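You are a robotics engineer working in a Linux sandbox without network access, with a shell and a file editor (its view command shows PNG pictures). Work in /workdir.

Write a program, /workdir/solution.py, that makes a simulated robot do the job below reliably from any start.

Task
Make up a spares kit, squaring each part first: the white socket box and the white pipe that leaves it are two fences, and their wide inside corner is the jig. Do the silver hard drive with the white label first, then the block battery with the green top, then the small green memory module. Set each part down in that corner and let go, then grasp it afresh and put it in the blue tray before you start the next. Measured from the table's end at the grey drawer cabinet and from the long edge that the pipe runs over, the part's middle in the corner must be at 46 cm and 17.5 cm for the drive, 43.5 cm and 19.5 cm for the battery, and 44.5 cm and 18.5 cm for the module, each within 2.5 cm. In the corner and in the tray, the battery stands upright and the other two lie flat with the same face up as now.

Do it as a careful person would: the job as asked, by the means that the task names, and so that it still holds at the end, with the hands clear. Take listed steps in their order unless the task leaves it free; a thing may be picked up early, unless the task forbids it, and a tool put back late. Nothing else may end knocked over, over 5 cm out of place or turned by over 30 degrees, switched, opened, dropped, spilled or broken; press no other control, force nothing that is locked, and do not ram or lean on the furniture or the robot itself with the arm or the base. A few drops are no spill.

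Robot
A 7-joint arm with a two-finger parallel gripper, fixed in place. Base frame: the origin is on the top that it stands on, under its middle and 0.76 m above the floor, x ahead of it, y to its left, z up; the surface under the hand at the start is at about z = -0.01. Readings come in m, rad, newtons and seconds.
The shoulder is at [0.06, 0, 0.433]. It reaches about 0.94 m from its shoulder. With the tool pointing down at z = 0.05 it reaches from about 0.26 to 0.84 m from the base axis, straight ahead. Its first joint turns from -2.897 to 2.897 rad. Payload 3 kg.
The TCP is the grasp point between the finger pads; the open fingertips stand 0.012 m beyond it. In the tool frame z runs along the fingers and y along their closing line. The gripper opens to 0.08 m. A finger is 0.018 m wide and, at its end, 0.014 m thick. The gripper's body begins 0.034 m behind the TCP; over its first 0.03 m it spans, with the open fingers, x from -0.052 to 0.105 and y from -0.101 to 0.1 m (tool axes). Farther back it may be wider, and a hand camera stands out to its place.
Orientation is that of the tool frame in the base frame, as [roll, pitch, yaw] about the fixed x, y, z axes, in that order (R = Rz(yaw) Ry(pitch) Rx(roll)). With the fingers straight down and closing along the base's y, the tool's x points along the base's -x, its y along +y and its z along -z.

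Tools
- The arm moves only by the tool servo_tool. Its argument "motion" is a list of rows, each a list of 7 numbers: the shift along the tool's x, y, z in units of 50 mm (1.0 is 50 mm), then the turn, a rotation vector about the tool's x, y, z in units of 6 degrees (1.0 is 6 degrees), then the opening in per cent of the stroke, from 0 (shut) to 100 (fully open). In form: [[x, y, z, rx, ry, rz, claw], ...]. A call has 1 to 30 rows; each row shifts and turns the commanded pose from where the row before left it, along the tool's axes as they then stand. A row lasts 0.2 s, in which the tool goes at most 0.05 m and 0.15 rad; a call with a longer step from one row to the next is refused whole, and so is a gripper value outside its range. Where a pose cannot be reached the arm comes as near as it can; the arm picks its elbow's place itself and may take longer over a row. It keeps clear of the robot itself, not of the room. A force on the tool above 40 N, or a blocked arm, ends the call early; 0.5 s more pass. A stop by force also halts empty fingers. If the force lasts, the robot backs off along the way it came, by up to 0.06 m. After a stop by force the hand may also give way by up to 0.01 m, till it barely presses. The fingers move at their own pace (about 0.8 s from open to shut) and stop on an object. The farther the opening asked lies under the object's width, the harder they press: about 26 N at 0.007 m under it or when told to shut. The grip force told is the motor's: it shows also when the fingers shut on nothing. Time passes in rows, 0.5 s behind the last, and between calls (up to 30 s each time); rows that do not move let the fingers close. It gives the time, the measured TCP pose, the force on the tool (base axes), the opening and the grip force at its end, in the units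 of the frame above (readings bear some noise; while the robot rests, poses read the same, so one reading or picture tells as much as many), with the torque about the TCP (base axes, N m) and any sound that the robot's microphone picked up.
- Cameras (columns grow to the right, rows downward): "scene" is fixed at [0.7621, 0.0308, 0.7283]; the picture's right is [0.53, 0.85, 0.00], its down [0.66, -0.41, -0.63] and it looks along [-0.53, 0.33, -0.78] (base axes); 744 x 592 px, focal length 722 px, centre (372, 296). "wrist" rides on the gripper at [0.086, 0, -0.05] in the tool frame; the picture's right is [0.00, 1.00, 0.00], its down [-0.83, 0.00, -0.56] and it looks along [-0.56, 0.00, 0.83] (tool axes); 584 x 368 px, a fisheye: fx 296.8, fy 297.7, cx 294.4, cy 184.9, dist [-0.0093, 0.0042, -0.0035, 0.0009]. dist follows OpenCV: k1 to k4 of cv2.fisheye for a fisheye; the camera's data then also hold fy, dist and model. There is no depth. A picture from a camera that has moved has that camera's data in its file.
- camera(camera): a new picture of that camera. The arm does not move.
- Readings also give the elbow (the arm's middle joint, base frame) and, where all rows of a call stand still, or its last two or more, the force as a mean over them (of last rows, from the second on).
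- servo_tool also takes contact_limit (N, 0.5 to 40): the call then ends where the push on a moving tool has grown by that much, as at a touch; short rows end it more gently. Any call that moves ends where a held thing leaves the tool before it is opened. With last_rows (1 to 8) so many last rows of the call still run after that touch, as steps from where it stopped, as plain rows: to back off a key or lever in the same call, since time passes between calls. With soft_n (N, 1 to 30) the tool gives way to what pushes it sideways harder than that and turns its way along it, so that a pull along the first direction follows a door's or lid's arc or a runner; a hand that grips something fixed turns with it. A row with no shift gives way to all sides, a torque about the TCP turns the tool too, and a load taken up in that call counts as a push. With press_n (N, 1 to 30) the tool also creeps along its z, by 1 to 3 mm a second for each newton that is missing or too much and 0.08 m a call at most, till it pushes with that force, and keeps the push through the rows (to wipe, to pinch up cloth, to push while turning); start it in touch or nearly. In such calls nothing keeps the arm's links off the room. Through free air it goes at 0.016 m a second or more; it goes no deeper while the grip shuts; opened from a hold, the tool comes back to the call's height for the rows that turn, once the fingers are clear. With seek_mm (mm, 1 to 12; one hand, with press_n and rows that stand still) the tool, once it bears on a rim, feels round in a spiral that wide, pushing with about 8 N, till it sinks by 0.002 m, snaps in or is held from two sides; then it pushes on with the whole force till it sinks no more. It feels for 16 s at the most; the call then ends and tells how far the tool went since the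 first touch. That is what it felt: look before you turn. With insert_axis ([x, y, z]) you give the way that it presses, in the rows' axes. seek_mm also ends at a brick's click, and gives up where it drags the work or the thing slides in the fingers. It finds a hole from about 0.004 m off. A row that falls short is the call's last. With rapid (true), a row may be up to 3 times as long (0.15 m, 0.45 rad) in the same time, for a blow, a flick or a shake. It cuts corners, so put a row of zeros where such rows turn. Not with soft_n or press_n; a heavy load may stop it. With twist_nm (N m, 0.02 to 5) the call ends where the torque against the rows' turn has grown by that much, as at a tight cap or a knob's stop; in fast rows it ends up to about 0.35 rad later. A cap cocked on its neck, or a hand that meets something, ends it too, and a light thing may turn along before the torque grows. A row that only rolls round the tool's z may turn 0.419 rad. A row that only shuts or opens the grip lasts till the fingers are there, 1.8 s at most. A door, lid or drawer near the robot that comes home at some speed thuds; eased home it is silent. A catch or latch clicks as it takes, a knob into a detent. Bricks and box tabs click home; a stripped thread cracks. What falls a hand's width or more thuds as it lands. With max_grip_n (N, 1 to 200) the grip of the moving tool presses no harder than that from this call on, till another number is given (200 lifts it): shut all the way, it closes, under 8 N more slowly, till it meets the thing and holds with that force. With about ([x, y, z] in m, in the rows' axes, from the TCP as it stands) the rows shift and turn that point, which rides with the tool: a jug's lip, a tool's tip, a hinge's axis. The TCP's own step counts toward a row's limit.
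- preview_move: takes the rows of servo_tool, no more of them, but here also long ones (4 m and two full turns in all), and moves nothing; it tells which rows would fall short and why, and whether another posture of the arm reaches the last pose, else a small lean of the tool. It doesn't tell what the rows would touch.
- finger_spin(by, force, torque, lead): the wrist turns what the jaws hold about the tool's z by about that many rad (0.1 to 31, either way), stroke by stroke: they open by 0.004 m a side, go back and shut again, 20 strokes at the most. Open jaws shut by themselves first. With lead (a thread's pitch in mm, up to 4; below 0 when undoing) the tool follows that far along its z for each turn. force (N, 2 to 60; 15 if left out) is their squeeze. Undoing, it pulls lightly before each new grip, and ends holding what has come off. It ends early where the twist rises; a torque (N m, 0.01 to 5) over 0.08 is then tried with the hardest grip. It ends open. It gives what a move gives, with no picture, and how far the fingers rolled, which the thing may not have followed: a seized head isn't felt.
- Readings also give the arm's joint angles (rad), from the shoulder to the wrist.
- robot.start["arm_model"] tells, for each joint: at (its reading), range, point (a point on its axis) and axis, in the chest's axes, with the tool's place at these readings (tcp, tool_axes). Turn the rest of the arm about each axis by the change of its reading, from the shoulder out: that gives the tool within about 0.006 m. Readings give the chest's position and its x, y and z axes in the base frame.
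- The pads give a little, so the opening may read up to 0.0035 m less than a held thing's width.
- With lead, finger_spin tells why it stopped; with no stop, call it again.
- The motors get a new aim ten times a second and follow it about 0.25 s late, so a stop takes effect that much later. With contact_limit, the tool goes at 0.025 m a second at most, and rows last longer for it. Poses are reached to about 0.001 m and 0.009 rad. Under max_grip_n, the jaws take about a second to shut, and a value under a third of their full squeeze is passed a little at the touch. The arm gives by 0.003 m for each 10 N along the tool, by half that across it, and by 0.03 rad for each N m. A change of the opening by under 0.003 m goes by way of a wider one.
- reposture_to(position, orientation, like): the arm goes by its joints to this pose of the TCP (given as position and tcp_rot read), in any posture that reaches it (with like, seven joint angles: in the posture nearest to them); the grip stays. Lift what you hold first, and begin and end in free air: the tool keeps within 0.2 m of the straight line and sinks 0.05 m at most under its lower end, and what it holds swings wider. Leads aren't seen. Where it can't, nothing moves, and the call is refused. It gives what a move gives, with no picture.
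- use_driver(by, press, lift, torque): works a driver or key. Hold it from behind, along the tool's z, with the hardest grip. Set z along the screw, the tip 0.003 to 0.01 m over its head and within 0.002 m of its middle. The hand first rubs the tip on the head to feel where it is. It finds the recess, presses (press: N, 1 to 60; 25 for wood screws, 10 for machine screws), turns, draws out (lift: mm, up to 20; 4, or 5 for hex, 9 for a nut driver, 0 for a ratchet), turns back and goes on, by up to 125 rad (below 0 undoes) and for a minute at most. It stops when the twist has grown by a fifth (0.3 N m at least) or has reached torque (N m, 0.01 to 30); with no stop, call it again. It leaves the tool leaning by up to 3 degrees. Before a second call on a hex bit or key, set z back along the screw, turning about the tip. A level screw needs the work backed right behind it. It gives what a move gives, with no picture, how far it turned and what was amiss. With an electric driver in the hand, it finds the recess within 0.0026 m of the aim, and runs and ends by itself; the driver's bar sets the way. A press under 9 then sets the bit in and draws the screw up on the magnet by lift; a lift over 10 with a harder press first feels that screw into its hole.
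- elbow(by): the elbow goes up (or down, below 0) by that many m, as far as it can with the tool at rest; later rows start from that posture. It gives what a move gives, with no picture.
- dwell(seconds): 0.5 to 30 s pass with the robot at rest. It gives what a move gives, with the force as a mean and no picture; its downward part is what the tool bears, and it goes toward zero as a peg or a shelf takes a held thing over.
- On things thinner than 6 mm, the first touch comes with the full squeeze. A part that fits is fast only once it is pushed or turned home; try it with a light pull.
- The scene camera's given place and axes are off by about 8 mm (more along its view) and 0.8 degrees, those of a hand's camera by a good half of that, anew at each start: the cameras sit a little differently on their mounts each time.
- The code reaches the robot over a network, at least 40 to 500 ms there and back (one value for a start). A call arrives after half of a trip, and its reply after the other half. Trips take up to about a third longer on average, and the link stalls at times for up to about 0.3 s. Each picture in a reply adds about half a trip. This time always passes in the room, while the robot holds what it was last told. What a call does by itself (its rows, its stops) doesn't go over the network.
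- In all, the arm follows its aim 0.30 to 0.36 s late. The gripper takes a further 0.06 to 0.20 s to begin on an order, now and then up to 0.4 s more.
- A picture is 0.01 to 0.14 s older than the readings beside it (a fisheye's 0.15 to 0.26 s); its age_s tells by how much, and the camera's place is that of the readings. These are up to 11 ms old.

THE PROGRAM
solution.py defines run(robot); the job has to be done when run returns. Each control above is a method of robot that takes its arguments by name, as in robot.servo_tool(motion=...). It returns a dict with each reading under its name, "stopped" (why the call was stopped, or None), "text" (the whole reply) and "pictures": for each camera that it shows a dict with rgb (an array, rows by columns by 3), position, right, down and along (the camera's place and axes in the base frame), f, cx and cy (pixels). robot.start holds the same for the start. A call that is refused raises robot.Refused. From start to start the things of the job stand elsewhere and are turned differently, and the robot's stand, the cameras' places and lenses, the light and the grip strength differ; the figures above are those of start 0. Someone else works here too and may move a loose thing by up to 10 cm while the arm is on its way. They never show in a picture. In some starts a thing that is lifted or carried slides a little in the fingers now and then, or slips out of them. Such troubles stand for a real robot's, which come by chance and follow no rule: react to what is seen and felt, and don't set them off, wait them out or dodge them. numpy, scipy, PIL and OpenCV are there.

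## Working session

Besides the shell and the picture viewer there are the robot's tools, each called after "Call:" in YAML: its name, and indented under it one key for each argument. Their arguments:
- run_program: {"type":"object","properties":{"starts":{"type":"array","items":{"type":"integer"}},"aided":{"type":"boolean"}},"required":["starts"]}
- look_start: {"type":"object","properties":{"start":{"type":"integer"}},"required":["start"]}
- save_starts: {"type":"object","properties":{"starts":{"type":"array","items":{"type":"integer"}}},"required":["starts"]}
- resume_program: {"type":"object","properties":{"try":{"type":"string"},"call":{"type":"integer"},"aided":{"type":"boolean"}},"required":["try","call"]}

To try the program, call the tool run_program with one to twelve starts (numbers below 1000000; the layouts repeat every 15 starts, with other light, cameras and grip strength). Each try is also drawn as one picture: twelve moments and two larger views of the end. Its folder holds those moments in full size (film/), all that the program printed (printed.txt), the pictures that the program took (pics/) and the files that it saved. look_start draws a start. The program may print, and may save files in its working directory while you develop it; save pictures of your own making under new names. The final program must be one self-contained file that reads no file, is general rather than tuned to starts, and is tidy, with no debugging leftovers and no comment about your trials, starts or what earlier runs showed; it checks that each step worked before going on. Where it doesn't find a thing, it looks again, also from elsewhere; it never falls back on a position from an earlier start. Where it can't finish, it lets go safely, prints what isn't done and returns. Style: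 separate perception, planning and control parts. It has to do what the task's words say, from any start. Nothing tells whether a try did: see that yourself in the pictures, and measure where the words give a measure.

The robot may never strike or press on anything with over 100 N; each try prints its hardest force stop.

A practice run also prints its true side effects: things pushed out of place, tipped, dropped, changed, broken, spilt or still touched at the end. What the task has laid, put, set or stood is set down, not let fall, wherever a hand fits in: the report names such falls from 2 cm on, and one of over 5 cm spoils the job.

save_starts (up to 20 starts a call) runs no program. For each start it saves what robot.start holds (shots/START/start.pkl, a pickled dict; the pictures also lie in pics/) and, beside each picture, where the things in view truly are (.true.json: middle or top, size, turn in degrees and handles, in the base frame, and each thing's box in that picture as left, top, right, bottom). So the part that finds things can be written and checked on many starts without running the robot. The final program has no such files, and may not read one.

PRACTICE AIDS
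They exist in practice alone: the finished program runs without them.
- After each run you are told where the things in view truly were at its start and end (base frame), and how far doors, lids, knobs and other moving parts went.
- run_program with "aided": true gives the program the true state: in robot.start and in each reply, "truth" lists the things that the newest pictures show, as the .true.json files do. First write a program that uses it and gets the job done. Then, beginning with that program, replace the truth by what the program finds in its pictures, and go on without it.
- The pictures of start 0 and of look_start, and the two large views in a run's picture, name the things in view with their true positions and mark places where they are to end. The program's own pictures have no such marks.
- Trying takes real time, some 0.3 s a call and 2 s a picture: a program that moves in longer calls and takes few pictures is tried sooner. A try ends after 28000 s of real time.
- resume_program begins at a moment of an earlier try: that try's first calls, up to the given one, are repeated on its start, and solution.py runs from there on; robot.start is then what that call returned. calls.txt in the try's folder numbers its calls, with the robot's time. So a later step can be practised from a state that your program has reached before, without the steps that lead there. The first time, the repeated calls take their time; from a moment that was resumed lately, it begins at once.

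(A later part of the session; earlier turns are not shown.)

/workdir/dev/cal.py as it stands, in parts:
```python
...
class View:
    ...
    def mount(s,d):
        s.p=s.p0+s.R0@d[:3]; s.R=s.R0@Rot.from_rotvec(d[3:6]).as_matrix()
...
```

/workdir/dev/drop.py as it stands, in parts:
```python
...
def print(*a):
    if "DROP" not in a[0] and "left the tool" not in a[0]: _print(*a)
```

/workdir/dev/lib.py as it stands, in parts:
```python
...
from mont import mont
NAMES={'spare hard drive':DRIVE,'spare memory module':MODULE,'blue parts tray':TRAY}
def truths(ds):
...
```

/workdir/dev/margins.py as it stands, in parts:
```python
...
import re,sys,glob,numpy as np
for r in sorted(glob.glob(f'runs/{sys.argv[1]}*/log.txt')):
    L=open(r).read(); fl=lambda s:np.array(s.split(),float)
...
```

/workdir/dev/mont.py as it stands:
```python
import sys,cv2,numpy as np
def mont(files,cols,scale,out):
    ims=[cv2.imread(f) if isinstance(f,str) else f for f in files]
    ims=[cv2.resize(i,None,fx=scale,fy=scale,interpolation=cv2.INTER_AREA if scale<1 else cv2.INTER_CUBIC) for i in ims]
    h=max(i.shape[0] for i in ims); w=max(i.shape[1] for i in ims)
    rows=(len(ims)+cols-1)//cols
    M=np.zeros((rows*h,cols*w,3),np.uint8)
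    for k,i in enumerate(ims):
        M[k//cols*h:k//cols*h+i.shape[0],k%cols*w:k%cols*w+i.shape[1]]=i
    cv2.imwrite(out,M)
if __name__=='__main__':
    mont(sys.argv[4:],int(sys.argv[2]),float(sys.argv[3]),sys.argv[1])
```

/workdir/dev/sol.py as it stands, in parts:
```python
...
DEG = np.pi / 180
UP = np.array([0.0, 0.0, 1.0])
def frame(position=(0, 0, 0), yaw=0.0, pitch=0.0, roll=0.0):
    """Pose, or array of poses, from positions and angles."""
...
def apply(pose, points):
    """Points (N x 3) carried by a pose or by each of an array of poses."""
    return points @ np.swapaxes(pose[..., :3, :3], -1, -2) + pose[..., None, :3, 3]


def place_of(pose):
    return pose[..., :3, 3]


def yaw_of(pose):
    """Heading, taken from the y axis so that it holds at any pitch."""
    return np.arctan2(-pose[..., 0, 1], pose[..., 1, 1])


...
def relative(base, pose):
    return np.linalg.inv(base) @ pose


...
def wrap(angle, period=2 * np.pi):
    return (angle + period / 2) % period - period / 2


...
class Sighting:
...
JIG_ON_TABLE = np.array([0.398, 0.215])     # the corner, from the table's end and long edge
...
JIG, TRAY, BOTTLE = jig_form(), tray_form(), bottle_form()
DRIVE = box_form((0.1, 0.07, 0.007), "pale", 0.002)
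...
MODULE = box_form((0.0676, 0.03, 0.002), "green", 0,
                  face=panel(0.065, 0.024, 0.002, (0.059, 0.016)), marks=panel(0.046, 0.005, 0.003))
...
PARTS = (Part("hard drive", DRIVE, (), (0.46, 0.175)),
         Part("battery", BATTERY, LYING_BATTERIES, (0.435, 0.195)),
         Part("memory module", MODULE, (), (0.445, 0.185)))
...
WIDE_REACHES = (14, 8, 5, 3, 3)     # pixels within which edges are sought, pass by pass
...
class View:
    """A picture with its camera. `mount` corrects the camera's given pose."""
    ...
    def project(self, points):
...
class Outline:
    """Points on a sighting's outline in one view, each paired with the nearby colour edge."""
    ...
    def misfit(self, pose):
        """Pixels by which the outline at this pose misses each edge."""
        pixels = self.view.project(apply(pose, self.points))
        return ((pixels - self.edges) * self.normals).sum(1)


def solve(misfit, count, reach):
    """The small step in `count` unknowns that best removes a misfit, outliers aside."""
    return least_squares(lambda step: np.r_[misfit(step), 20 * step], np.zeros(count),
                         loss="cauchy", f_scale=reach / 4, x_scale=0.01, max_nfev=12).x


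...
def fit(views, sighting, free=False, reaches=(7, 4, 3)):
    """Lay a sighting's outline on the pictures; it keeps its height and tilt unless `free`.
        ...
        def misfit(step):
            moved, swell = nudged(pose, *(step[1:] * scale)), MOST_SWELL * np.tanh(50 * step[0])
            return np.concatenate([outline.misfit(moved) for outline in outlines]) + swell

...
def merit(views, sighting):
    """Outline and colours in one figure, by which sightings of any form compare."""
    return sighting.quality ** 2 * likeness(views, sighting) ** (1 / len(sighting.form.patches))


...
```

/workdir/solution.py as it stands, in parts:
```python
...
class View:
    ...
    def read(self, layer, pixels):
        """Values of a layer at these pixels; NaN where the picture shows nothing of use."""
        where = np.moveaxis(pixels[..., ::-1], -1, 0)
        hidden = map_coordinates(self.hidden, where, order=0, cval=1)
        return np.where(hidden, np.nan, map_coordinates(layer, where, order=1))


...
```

```bash
cd /workdir; cat dev/corner.py | head -40; python3 dev/corner.py 042 2>&1 | tail -14 | cut -c1-220
```

```text
# corner placements of unaided tries, from their pictures (camera as given) and the true table pose
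from lib import *
import json,os
TB={}
for f in glob.glob('shots/*/pics/*.true.json'):
    T=json.load(open(f)); T=T['things'] if isinstance(T,dict) else T
    for t in T:
        if t['name']=='orange work table':
            c=t.get('top') or t.get('centre') or t.get('top_centre'); TB[int(f.split('/')[1])%15]=frame(c,(t['yaw']+180)*DEG)@frame((-.92,-.45,0))
ims=[]
for r in [x for a in sys.argv[1:] for x in sorted(glob.glob(f'runs/{a}*'))]:
    n=int(r.split('start')[1]); tb=TB[n%15]; seq=[]; last={}
    for f in sorted(glob.glob(r+'/pics/*_wrist.json')):
        c=json.load(open(f)); loc=apply(np.linalg.inv(tb),np.array([c['position']]))[0]
        if loc[2]>.175 or np.hypot(loc[0]-.45,loc[1]-.18)>.17: continue
        c['rgb']=cv2.imread(f[:-4]+'png')[:,:,::-1]; v=View(c); best=None
        for k,p in enumerate(PARTS):
            goal=apply(tb,np.array([[*p.middle,0]]))[0]
            for g in search([v],p.form,goal,.09,1):
                s=fit([v],g,reaches=WIDE_REACHES); m=merit([v],s)
                if m>.1 and (best is None or m>best[0]): best=m,k,s,goal
        if not best: continue
        m,k,s,goal=best; miss=np.linalg.norm(place_of(s.pose)-goal)*1000
        if not seq or seq[-1]!=k: seq.append(k)
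        im=np.ascontiguousarray(c['rgb'][:,:,::-1]); h=PARTS[k].form.size[2]; a=np.arange(40)*9*DEG
        cv2.polylines(im,[v.project(goal+np.c_[.025*np.cos(a),.025*np.sin(a),0*a+h]).round().astype(np.int32)],True,(255,255,0),2)
        pc=v.project(place_of(s.pose)+h*UP); cv2.circle(im,tuple(pc.round().astype(int).tolist()),5,(255,0,255),-1)
        im=cv2.resize(im[:,108:476],(170,170),interpolation=cv2.INTER_AREA); cv2.putText(im,str(n),(3,14),0,.5,(255,255,255),2); last[k]=(miss,im)
    print(n,'order',seq,'miss mm',[round(last[k][0]) if k in last else None for k in range(3)])
    ims+=[last[k][1] if k in last else np.zeros((170,170,3),np.uint8) for k in range(3)]
mont(ims,9,1,'dev/m1.png'); print('ok')
300 order [0, 1, 2] miss mm [110, 13, 19]
301 order [0, 1, 2] miss mm [23, 15, 21]
302 order [0, 1, 2] miss mm [17, 3, 15]
303 order [0, 1, 2] miss mm [17, 2, 14]
304 order [0, 1, 2] miss mm [13, 4, 10]
305 order [0, 1, 2] miss mm [16, 7, 14]
306 order [0, 1, 2] miss mm [16, 6, 15]
307 order [0, 2] miss mm [19, None, 11]
308 order [0, 1, 2] miss mm [12, 5, 9]
309 order [0, 1, 2] miss mm [10, 3, 16]
310 order [0, 1, 2] miss mm [14, 5, 12]
311 order [0, 1, 2] miss mm [10, 4, 11]
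ok
```

View /workdir/dev/m1.png

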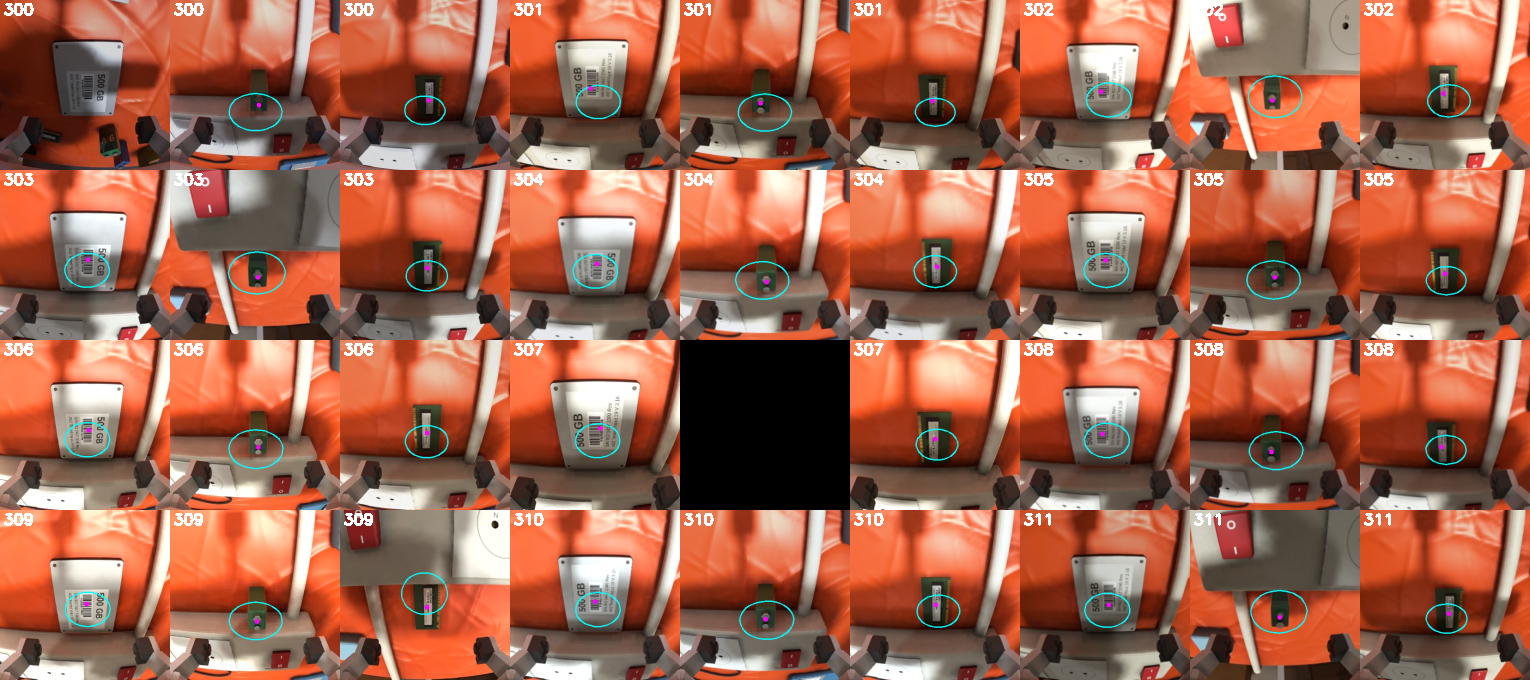

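```bash
cd /workdir && cat > dev/corner2.py <<'EOF'
# corner placements of unaided tries: camera mount fitted to the TRUE start poses, true table frame
from lib import *
import json,os
TB={};TR={}
for f in glob.glob('shots/*/pics/*.true.json'):
    T=json.load(open(f)); T=T['things'] if isinstance(T,dict) else T; L=int(f.split('/')[1])%15
    for t in T:
        c=t.get('top') or t.get('centre') or t.get('top_centre')
        if t['name']=='orange work table': TB[L]=frame(c,(t['yaw']+180)*DEG)@frame((-.92,-.45,0))
        for name,form,dy in (('blue parts tray',TRAY,0),('spare hard drive',DRIVE,0),('spare memory module',MODULE,90)):
            if t['name']==name: TR.setdefault(L,{})[form]=(c[:2],(t['yaw']+dy)*DEG)
ims=[]; show=[int(a) for a in sys.argv[2:]]
for r in sorted(glob.glob(f'runs/{sys.argv[1]}*')):
    n=int(r.split('start')[1]); tb=TB[n%15]; fs=sorted(glob.glob(r+'/pics/*_wrist.json'))
    def load(f,m=np.eye(4)):
        c=json.load(open(f)); c['rgb']=cv2.imread(f[:-4]+'png')[:,:,::-1]; return View(c,m),c['rgb']
    views=[load(f)[0] for f in fs[1:9]]; mount=np.eye(4)
    things=[Sighting(JIG,tb@frame((*JIG_ON_TABLE,0)))]+[Sighting(F,frame((*c,tb[2,3]),y)) for F,(c,y) in TR[n%15].items()]
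    for reach in (20,14,8,5,3,3):
        O=[(Outline(v,t,reach),t) for v in views for t in things]
        def mis(s):
            for v in views: v.pose=v.given@mount@frame(s[:3],*s[3:])
            return np.concatenate([o.misfit(t.pose) for o,t in O])
        s=solve(mis,6,reach); mis(s); mount=mount@frame(s[:3],*s[3:])
    out=[]
    for f in fs[9:]:
        c=json.load(open(f)); cam=frame(c['position']); cam[:3,:3]=np.column_stack([c['right'],c['down'],c['along']])
        tcp=apply(np.linalg.inv(tb)@cam,np.array([[0,.0434,.0897]]))[0]
        if tcp[2]>.12 or np.hypot(tcp[0]-.45,tcp[1]-.17)>.055: continue
        v,rgb=load(f,mount); R=[]
        for k,p in enumerate(PARTS):
            for dv in (0,-.008,-.016):
                s=fit([v],Sighting(p.form,tb@frame((p.middle[0]+.003,p.middle[1]+dv,0),np.pi/2)),reaches=WIDE_REACHES); R.append((merit([v],s),k,s))
        m,k,s=max(R,key=lambda x:x[0]); loc=relative(tb,s.pose)
        out.append(f"{'DBM'[k]} {np.linalg.norm(place_of(loc)[:2]-PARTS[k].middle)*1000:.0f}mm/{wrap(yaw_of(loc),np.pi/2)/DEG:.0f}d"+('?' if m<.15 else ''))
        if n in show:
            im=np.ascontiguousarray(rgb[:,:,::-1]); h=PARTS[k].form.size[2]; a=np.arange(40)*9*DEG; goal=apply(tb,np.array([[*PARTS[k].middle,0]]))[0]
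            cv2.polylines(im,[v.project(goal+np.c_[.025*np.cos(a),.025*np.sin(a),0*a+h]).round().astype(np.int32)],True,(255,255,0),2)
            cv2.circle(im,tuple(v.project(place_of(s.pose)+h*UP).round().astype(int).tolist()),5,(255,0,255),-1)
            im=cv2.resize(im[:,108:476],(190,190),interpolation=cv2.INTER_AREA); cv2.putText(im,f'{n} #{f[-14:-11]}',(3,14),0,.5,(255,255,255),2); ims.append(im)
    print(n,' | '.join(out))
if ims: mont(ims,6,1,'dev/m1.png')
print('ok')
EOF
python3 dev/corner2.py 042 300 301 307 2>&1 | tail -14 | cut -c1-200
```

```text
300 D 16mm/-0d | D 16mm/-0d | B 7mm/-0d | B 9mm/-0d | M 13mm/-0d | M 13mm/-0d
301 D 16mm/0d | D 17mm/0d | B 6mm/0d | B 6mm/0d | M 14mm/1d | M 14mm/1d
302 D 16mm/-0d | D 16mm/0d | B 4mm/-0d | B 4mm/-0d | M 13mm/0d | M 13mm/0d
303 D 15mm/-0d | D 15mm/-0d | B 3mm/0d | B 4mm/-0d | M 12mm/-0d | M 12mm/-0d
304 D 16mm/0d | D 15mm/-0d | B 5mm/-0d | B 6mm/-0d | M 13mm/1d | M 13mm/0d
305 D 15mm/0d | D 15mm/0d | D 15mm/-0d | D 15mm/0d | D 15mm/0d | B 6mm/-0d | B 6mm/-0d | M 13mm/0d | M 13mm/0d
306 D 16mm/0d | D 16mm/0d | D 21mm/-4d? | D 16mm/0d | D 17mm/-0d | B 6mm/-0d | B 6mm/-0d | M 14mm/0d | M 14mm/0d
307 D 15mm/-0d | D 15mm/-0d | B 9mm/-0d | B 9mm/-0d | M 12mm/-0d | M 12mm/-0d
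308 D 15mm/0d | D 15mm/0d | B 6mm/1d | B 6mm/1d | M 11mm/0d | M 12mm/0d
309 D 16mm/0d | D 16mm/0d | B 9mm/0d | B 8mm/0d | M 15mm/1d | M 11mm/1d
310 D 15mm/1d | D 15mm/1d | B 6mm/-0d | B 6mm/-1d | M 13mm/0d | M 13mm/0d
311 D 14mm/-0d | D 14mm/-0d | B 5mm/0d | B 5mm/-0d | M 10mm/-0d | M 10mm/-1d
ok
```

View /workdir/dev/m1.png

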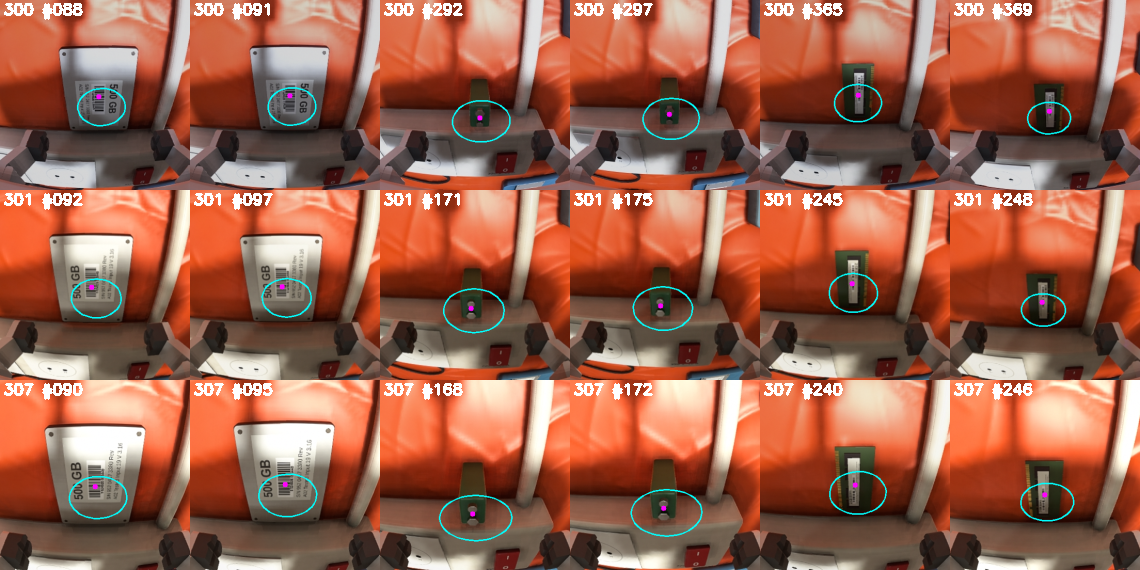

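```bash
cd /workdir && python3 dev/corner2.py 042_start306 306 2>&1 | tail -2 | cut -c1-200; cp dev/m1.png dev/m2.png
```

```text
306 D 16mm/0d | D 16mm/0d | D 21mm/-4d? | D 16mm/0d | D 17mm/-0d | B 6mm/-0d | B 6mm/-0d | M 14mm/0d | M 14mm/0d
ok
```

```bash
cd /workdir && cat > dev/ends.py <<'EOF'
from lib import *
import json
TR={}
for f in glob.glob('shots/*/pics/*.true.json'):
    T=json.load(open(f)); T=T['things'] if isinstance(T,dict) else T
    for t in T:
        if t['name']=='blue parts tray': TR[int(f.split('/')[1])%15]=np.array(t.get('top') or t.get('centre') or t.get('top_centre'))
ims=[]
for r in sorted(glob.glob(f'runs/{sys.argv[1]}*')):
    n=int(r.split('start')[1]); best=None
    for f in sorted(glob.glob(r+'/pics/*_wrist.json'))[-5:]:
        c=json.load(open(f)); im=cv2.imread(f[:-4]+'png'); c['rgb']=im[:,:,::-1]; p=View(c).project(TR[n%15]); d=np.linalg.norm((p-(292,160))*(1,2))
        if best is None or d<best[0]: best=d,p,im
    im=cv2.resize(cv2.getRectSubPix(best[2],(200,200),tuple(best[1].tolist())),(280,280),interpolation=cv2.INTER_CUBIC)
    im=(255*(im/255)**.7).astype(np.uint8); cv2.putText(im,str(n),(3,16),0,.6,(255,255,255),2); ims.append(im)
mont(ims,4,1,'dev/m1.png'); print('ok')
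EOF
python3 dev/ends.py 042 2>&1 | tail -3 && python3 -c "
import cv2,numpy as np
a=cv2.imread('dev/m1.png'); b=cv2.imread('dev/m2.png')[:190,:950]; b=cv2.resize(b,(a.shape[1],int(190*a.shape[1]/950))); cv2.imwrite('dev/m3.png',np.vstack([a,b])); print('ok')"
```

```text
ok
ok
```

View /workdir/dev/m3.png

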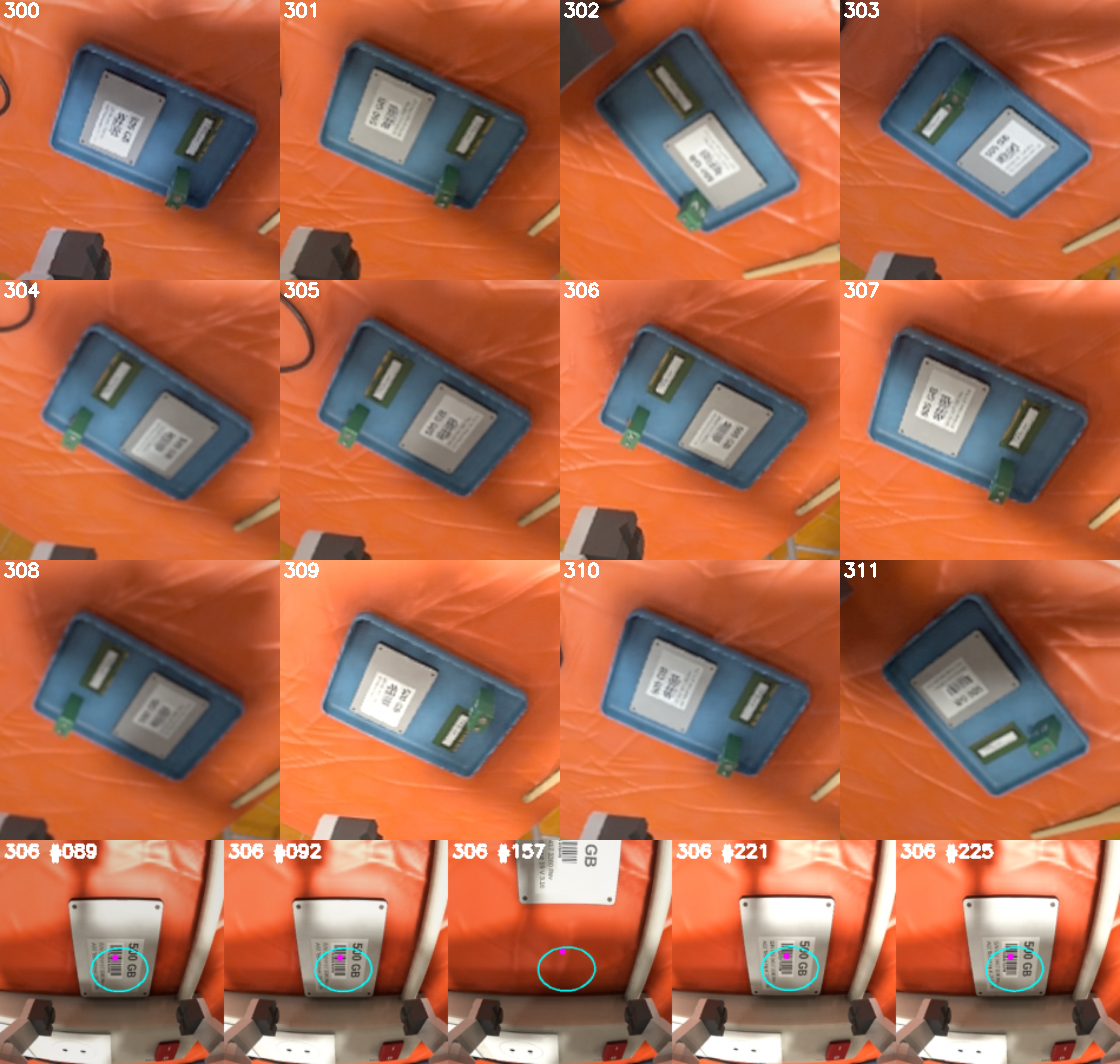

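```bash
cd /workdir && cmp solution.py dev/final_v2.py && echo same; ls -l solution.py; for n in 300 305 306; do echo $n $(ls runs/042_start$n/pics/*_wrist.png | wc -l); done; python3 - <<'EOF'
import cv2,glob,numpy as np
rows=[]
for n in (300,305,306):
    fs=sorted(glob.glob(f'runs/042_start{n}/film/*.png'))[:12]
    rows.append(np.hstack([cv2.putText(cv2.resize(cv2.imread(f),(220,175),interpolation=cv2.INTER_AREA),f"{n} {f.split('_')[-1][:-4]}",(3,14),0,.45,(255,255,255),1) for f in fs[2:10]]))
cv2.imwrite('dev/m1.png',np.vstack(rows)); print('ok')
EOF
```

```text
same
-rw-r--r-- 1 agent agent 67642 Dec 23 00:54 solution.py
300 63
305 54
306 65
ok
```

```bash
cd /workdir && cat > dev/t42.py <<'EOF'
from lib import *
import json
tb=frame((0.751,0.907,-0.01),45*DEG)@frame((-.92,-.45,0)); ims=[]
for f in sorted(glob.glob('runs/042_start300/pics/*_wrist.json'))[9:]:
    c=json.load(open(f)); cam=frame(c['position']); cam[:3,:3]=np.column_stack([c['right'],c['down'],c['along']])
    tcp=apply(np.linalg.inv(tb)@cam,np.array([[0,.0434,.0897]]))[0]
    if tcp[2]>.14: continue
    print(f[-14:-11],tcp.round(3),end='; ')
    im=cv2.resize(cv2.imread(f[:-4]+'png')[:,60:524],(200,160),interpolation=cv2.INTER_AREA); cv2.putText(im,f[-14:-11],(3,14),0,.5,(255,255,255),2); ims.append(im)
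mont(ims,6,1,'dev/m1.png'); print('ok')
EOF
python3 dev/t42.py
```

```text
065 [0.254 0.277 0.073]; 088 [0.461 0.16  0.073]; 091 [0.461 0.161 0.073]; 110 [0.31  0.483 0.047]; 143 [0.17  0.234 0.099]; 201 [0.334 0.163 0.09 ]; 267 [0.133 0.595 0.085]; 292 [0.434 0.188 0.081]; 297 [0.434 0.187 0.085]; 314 [0.22  0.518 0.06 ]; 345 [0.138 0.342 0.073]; 365 [0.442 0.172 0.073]; 369 [0.443 0.15  0.073]; 384 [0.228 0.435 0.044]; ok
```

View /workdir/dev/m1.png

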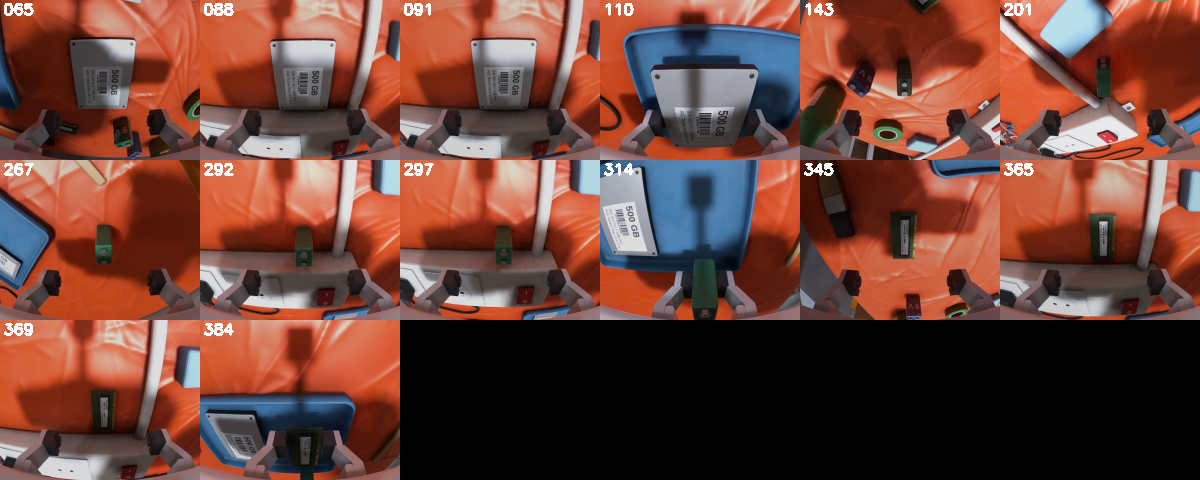

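Call:
run_program:
  starts: [312,313,314]

```text
start 312: the program ran to its end; ended at 495 s after 252 calls; force stops 0; side effects: none; picture: runs/043_start312/film.png
truly, at the start (base frame, m): spare hard drive middle [0.521, 0.076, -0.006], turned -172.0 degrees; orange work table top [1.173, 0.11, -0.01], turned 180.0 degrees; blue parts tray top [0.53, 0.209, -0.007], turned -177.0 degrees; block battery middle [0.489, -0.136, 0.014], turned 62.0 degrees; spare memory module middle [0.432, 0.02, -0.008], turned 168.0 degrees; blue parts tray middle [0.53, 0.209, -0.001], turned -177.0 degrees; block battery middle [0.38, -0.071, 0.014], turned 165.0 degrees; socket box switch middle [0.655, -0.076, 0.035], turned to 12.0 degrees (shut -12.0, open 12.0); dusting brush middle [0.331, 0.185, -0.006], turned -96.0 degrees; flux cleaner bottle middle [0.34, -0.24, 0.102], turned 70.0 degrees; insulating tape middle [0.48, -0.24, 0.0], turned 180.0 degrees; foam wiping pad middle [0.575, -0.24, 0.002]
truly, at the end (base frame, m): spare hard drive middle [0.563, 0.211, -0.002], turned -87.0 degrees; blue parts tray top [0.53, 0.209, -0.007], turned -177.0 degrees; block battery middle [0.477, 0.168, 0.018], turned -87.0 degrees; spare memory module middle [0.477, 0.23, -0.004], turned -177.0 degrees; socket box switch middle [0.655, -0.076, 0.035], turned to 12.0 degrees (shut -12.0, open 12.0); blue parts tray middle [0.53, 0.209, -0.001], turned -177.0 degrees; block battery middle [0.38, -0.071, 0.014], turned 165.0 degrees; dusting brush middle [0.331, 0.185, -0.006], turned -96.0 degrees; hair dryer plug middle [0.865, -0.075, 0.039], turned 180.0 degrees; flux cleaner bottle trigger middle [0.329, -0.269, 0.17], turned to -0.0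 degrees (shut 0.0, open 20.0); foam wiping pad middle [0.575, -0.24, 0.002]; flux cleaner bottle middle [0.34, -0.24, 0.102], turned 70.0 degrees; insulating tape middle [0.48, -0.24, 0.0], turned 180.0 degrees
truly, parts that move: socket box switch turns from -12 (shut) to 12 (open) degrees: 12 at the start, 12 to 12 on the way, 12 at the end; flux cleaner bottle trigger turns from 0 (shut) to 20 (open) degrees: -0 at the start, -0 to -0 on the way, -0 at the end
The kit is complete: all three parts were squared and are in the tray.

start 313: the program ran to its end; ended at 1218 s after 612 calls; force stops 0; side effects: none; picture: runs/043_start313/film.png
truly, at the start (base frame, m): spare hard drive middle [0.399, 0.38, -0.006], turned -127.0 degrees; blue parts tray top [0.266, 0.484, -0.007], turned -132.0 degrees; block battery middle [0.385, 0.279, 0.014], turned 110.0 degrees; spare memory module middle [0.266, 0.246, -0.008], turned -147.0 degrees; dusting brush middle [0.142, 0.326, -0.006], turned -51.0 degrees; blue parts tray middle [0.266, 0.484, -0.001], turned -132.0 degrees
truly, at the end (base frame, m): spare hard drive middle [0.288, 0.51, -0.002], turned -42.0 degrees; blue parts tray top [0.266, 0.485, -0.007], turned -132.0 degrees; block battery middle [0.2, 0.471, 0.018], turned 138.0 degrees; spare memory module middle [0.25, 0.436, -0.004], turned 48.0 degrees; socket box switch middle [0.517, 0.41, 0.035], turned to 12.0 degrees (shut -12.0, open 12.0); blue parts tray middle [0.266, 0.485, -0.001], turned -132.0 degrees; block battery middle [0.358, 0.18, 0.014], turned -150.0 degrees; dusting brush middle [0.142, 0.326, -0.006], turned -51.0 degrees; foam wiping pad middle [0.576, 0.237, 0.002]; flux cleaner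 bottle middle [0.41, 0.071, 0.102], turned 115.0 degrees; hair dryer plug middle [0.665, 0.559, 0.039], turned -135.0 degrees; insulating tape middle [0.509, 0.17, 0.0], turned -135.0 degrees
truly, parts that move: socket box switch turns from -12 (shut) to 12 (open) degrees: 12 at the start, 12 to 12 on the way, 12 at the end; flux cleaner bottle trigger turns from 0 (shut) to 20 (open) degrees: -0 at the start, -0 to -0 on the way, -0 at the end
Setback: stopped in row 4: the held thing left the tool; the commanded pose is now the measured one
Setback: the held thing left the tool; the commanded pose is now the measured one
Setback: the fingers do not hold the part by its sides
Setback: the fingers do not hold the part by its sides
Setback: the fingers do not hold the part by its sides
The kit is complete: all three parts were squared and are in the tray.

start 314: the program ran to its end; ended at 1414 s after 720 calls; force stops 1, the hardest at 40 N; side effects: none; picture: runs/043_start314/film.png
truly, at the start (base frame, m): spare hard drive middle [0.613, 0.045, -0.006], turned -172.0 degrees; orange work table top [1.173, 0.11, -0.01], turned 180.0 degrees; blue parts tray top [0.53, 0.219, -0.007], turned -177.0 degrees; block battery middle [0.438, -0.081, 0.014], turned -104.0 degrees; spare memory module middle [0.429, 0.062, -0.008], turned 168.0 degrees; block battery middle [0.38, -0.061, 0.014], turned 165.0 degrees; socket box switch middle [0.655, -0.076, 0.035], turned to 12.0 degrees (shut -12.0, open 12.0); blue parts tray middle [0.53, 0.219, -0.001], turned -177.0 degrees; dusting brush middle [0.331, 0.195, -0.006], turned -96.0 degrees; flux cleaner bottle trigger middle [0.33, -0.269, 0.17], turned to -0.0 degrees (shut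 0.0, open 20.0); flux cleaner bottle middle [0.34, -0.24, 0.102], turned 70.0 degrees; insulating tape middle [0.48, -0.24, 0.0], turned 180.0 degrees; foam wiping pad middle [0.575, -0.24, 0.002]; hair dryer plug middle [0.865, -0.075, 0.039], turned 180.0 degrees
truly, at the end (base frame, m): spare hard drive middle [0.563, 0.221, -0.002], turned -87.0 degrees; orange work table top [1.173, 0.11, -0.01], turned 180.0 degrees; blue parts tray top [0.53, 0.219, -0.007], turned -177.0 degrees; block battery middle [0.477, 0.176, 0.018], turned 93.0 degrees; spare memory module middle [0.478, 0.238, -0.004], turned -177.0 degrees; socket box switch middle [0.655, -0.076, 0.035], turned to 12.0 degrees (shut -12.0, open 12.0); blue parts tray middle [0.53, 0.219, -0.001], turned -177.0 degrees; block battery middle [0.38, -0.061, 0.014], turned 165.0 degrees; dusting brush middle [0.331, 0.195, -0.006], turned -96.0 degrees; hair dryer plug middle [0.865, -0.075, 0.039], turned 180.0 degrees; flux cleaner bottle trigger middle [0.33, -0.269, 0.17], turned to -0.0 degrees (shut 0.0, open 20.0); foam wiping pad middle [0.575, -0.24, 0.002]; flux cleaner bottle middle [0.34, -0.24, 0.102], turned 70.0 degrees; insulating tape middle [0.48, -0.24, 0.0], turned 180.0 degrees
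truly, parts that move: socket box switch turns from -12 (shut) to 12 (open) degrees: 12 at the start, 12 to 12 on the way, 12 at the end; flux cleaner bottle trigger turns from 0 (shut) to 20 (open) degrees: -0 at the start, -0 to -0 on the way, -0 at the end
Setback: the held thing left the tool; the commanded pose is now the measured one
Setback: the held thing left the tool; the commanded pose is now the measured one
Setback: stopped in row 26: the force on the tool passed its limit at 40 N (the readings are from after the stop); the commanded pose is now the measured one
Setback: the fingers do not hold the part by its sides
Setback: the held thing left the tool; the commanded pose is now the measured one
Setback: the held thing left the tool; the commanded pose is now the measured one
The kit is complete: all three parts were squared and are in the tray.
```

```bash
cd /workdir; python3 dev/corner2.py 043 2>&1 | tail -4 | cut -c1-260; python3 dev/ends.py 043 | tail -1; cp dev/m1.png dev/m2.png; cat > dev/t42.py <<'EOF'
from lib import *
import json
tb=frame((1.173,0.11,-0.01),0)@frame((-.92,-.45,0)); ims=[]
for f in sorted(glob.glob('runs/043_start314/pics/*_wrist.json'))[9:]:
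    c=json.load(open(f)); cam=frame(c['position']); cam[:3,:3]=np.column_stack([c['right'],c['down'],c['along']])
    tcp=apply(np.linalg.inv(tb)@cam,np.array([[0,.0434,.0897]]))[0]
    if tcp[2]>.14: continue
    im=cv2.resize(cv2.imread(f[:-4]+'png')[:,60:524],(160,128),interpolation=cv2.INTER_AREA); cv2.putText(im,f[-14:-11],(3,14),0,.5,(255,255,255),2); ims.append(im)
mont(ims,7,1,'dev/m1.png'); a=cv2.imread('dev/m1.png'); b=cv2.imread('dev/m2.png'); b=cv2.resize(b,(a.shape[1],b.shape[0]*a.shape[1]//b.shape[1])); cv2.imwrite('dev/m3.png',np.vstack([b,a])); print('ok')
EOF
python3 dev/t42.py
```

```text
312 D 15mm/0d | D 15mm/0d | B 5mm/0d | B 5mm/-0d | M 12mm/0d | M 7mm/0d
313 D 16mm/-0d | D 16mm/-0d | D 16mm/-1d | D 17mm/1d | D 17mm/0d | D 16mm/0d | D 17mm/-0d | D 17mm/-0d | D 17mm/1d | D 16mm/0d | D 16mm/0d | B 7mm/-0d | B 7mm/-0d | M 13mm/0d | M 14mm/0d | M 14mm/0d
314 D 17mm/-0d | D 16mm/-0d | B 6mm/0d | B 6mm/0d | M 15mm/0d | M 10mm/0d | M 14mm/-0d | M 9mm/0d | M 38mm/-29d? | M 25mm/-24d? | M 12mm/-11d? | M 24mm/-15d? | M 26mm/-8d | M 14mm/0d | M 8mm/0d | M 14mm/0d | M 9mm/0d
ok
ok
ok
```

View /workdir/dev/m3.png

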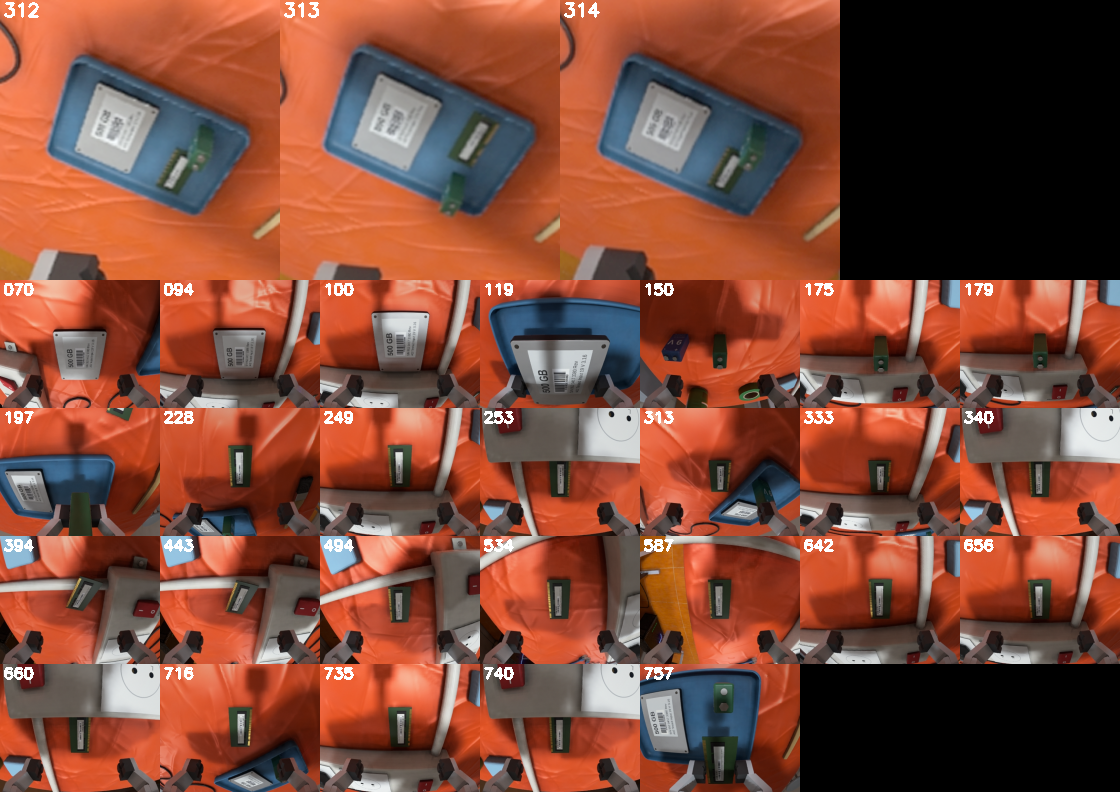

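```bash
cd /workdir && cmp solution.py dev/final_v2.py && echo same && python3 -c "import ast;ast.parse(open('solution.py').read());print('parses')" && wc -l solution.py && grep -n -i -E "open\(|imwrite|\.save\(|pickle|truth|np\.load|debug|trial|start [0-9]" solution.py | head -20; grep -n -E "^(import|from) " solution.py
```

```text
same
parses
1468 solution.py
6:import contextlib
7:import copy
8:import itertools
9:from dataclasses import dataclass, replace
11:import cv2
12:import numpy as np
13:from scipy.ndimage import map_coordinates
14:from scipy.optimize import least_squares
15:from scipy.spatial.transform import Rotation
```

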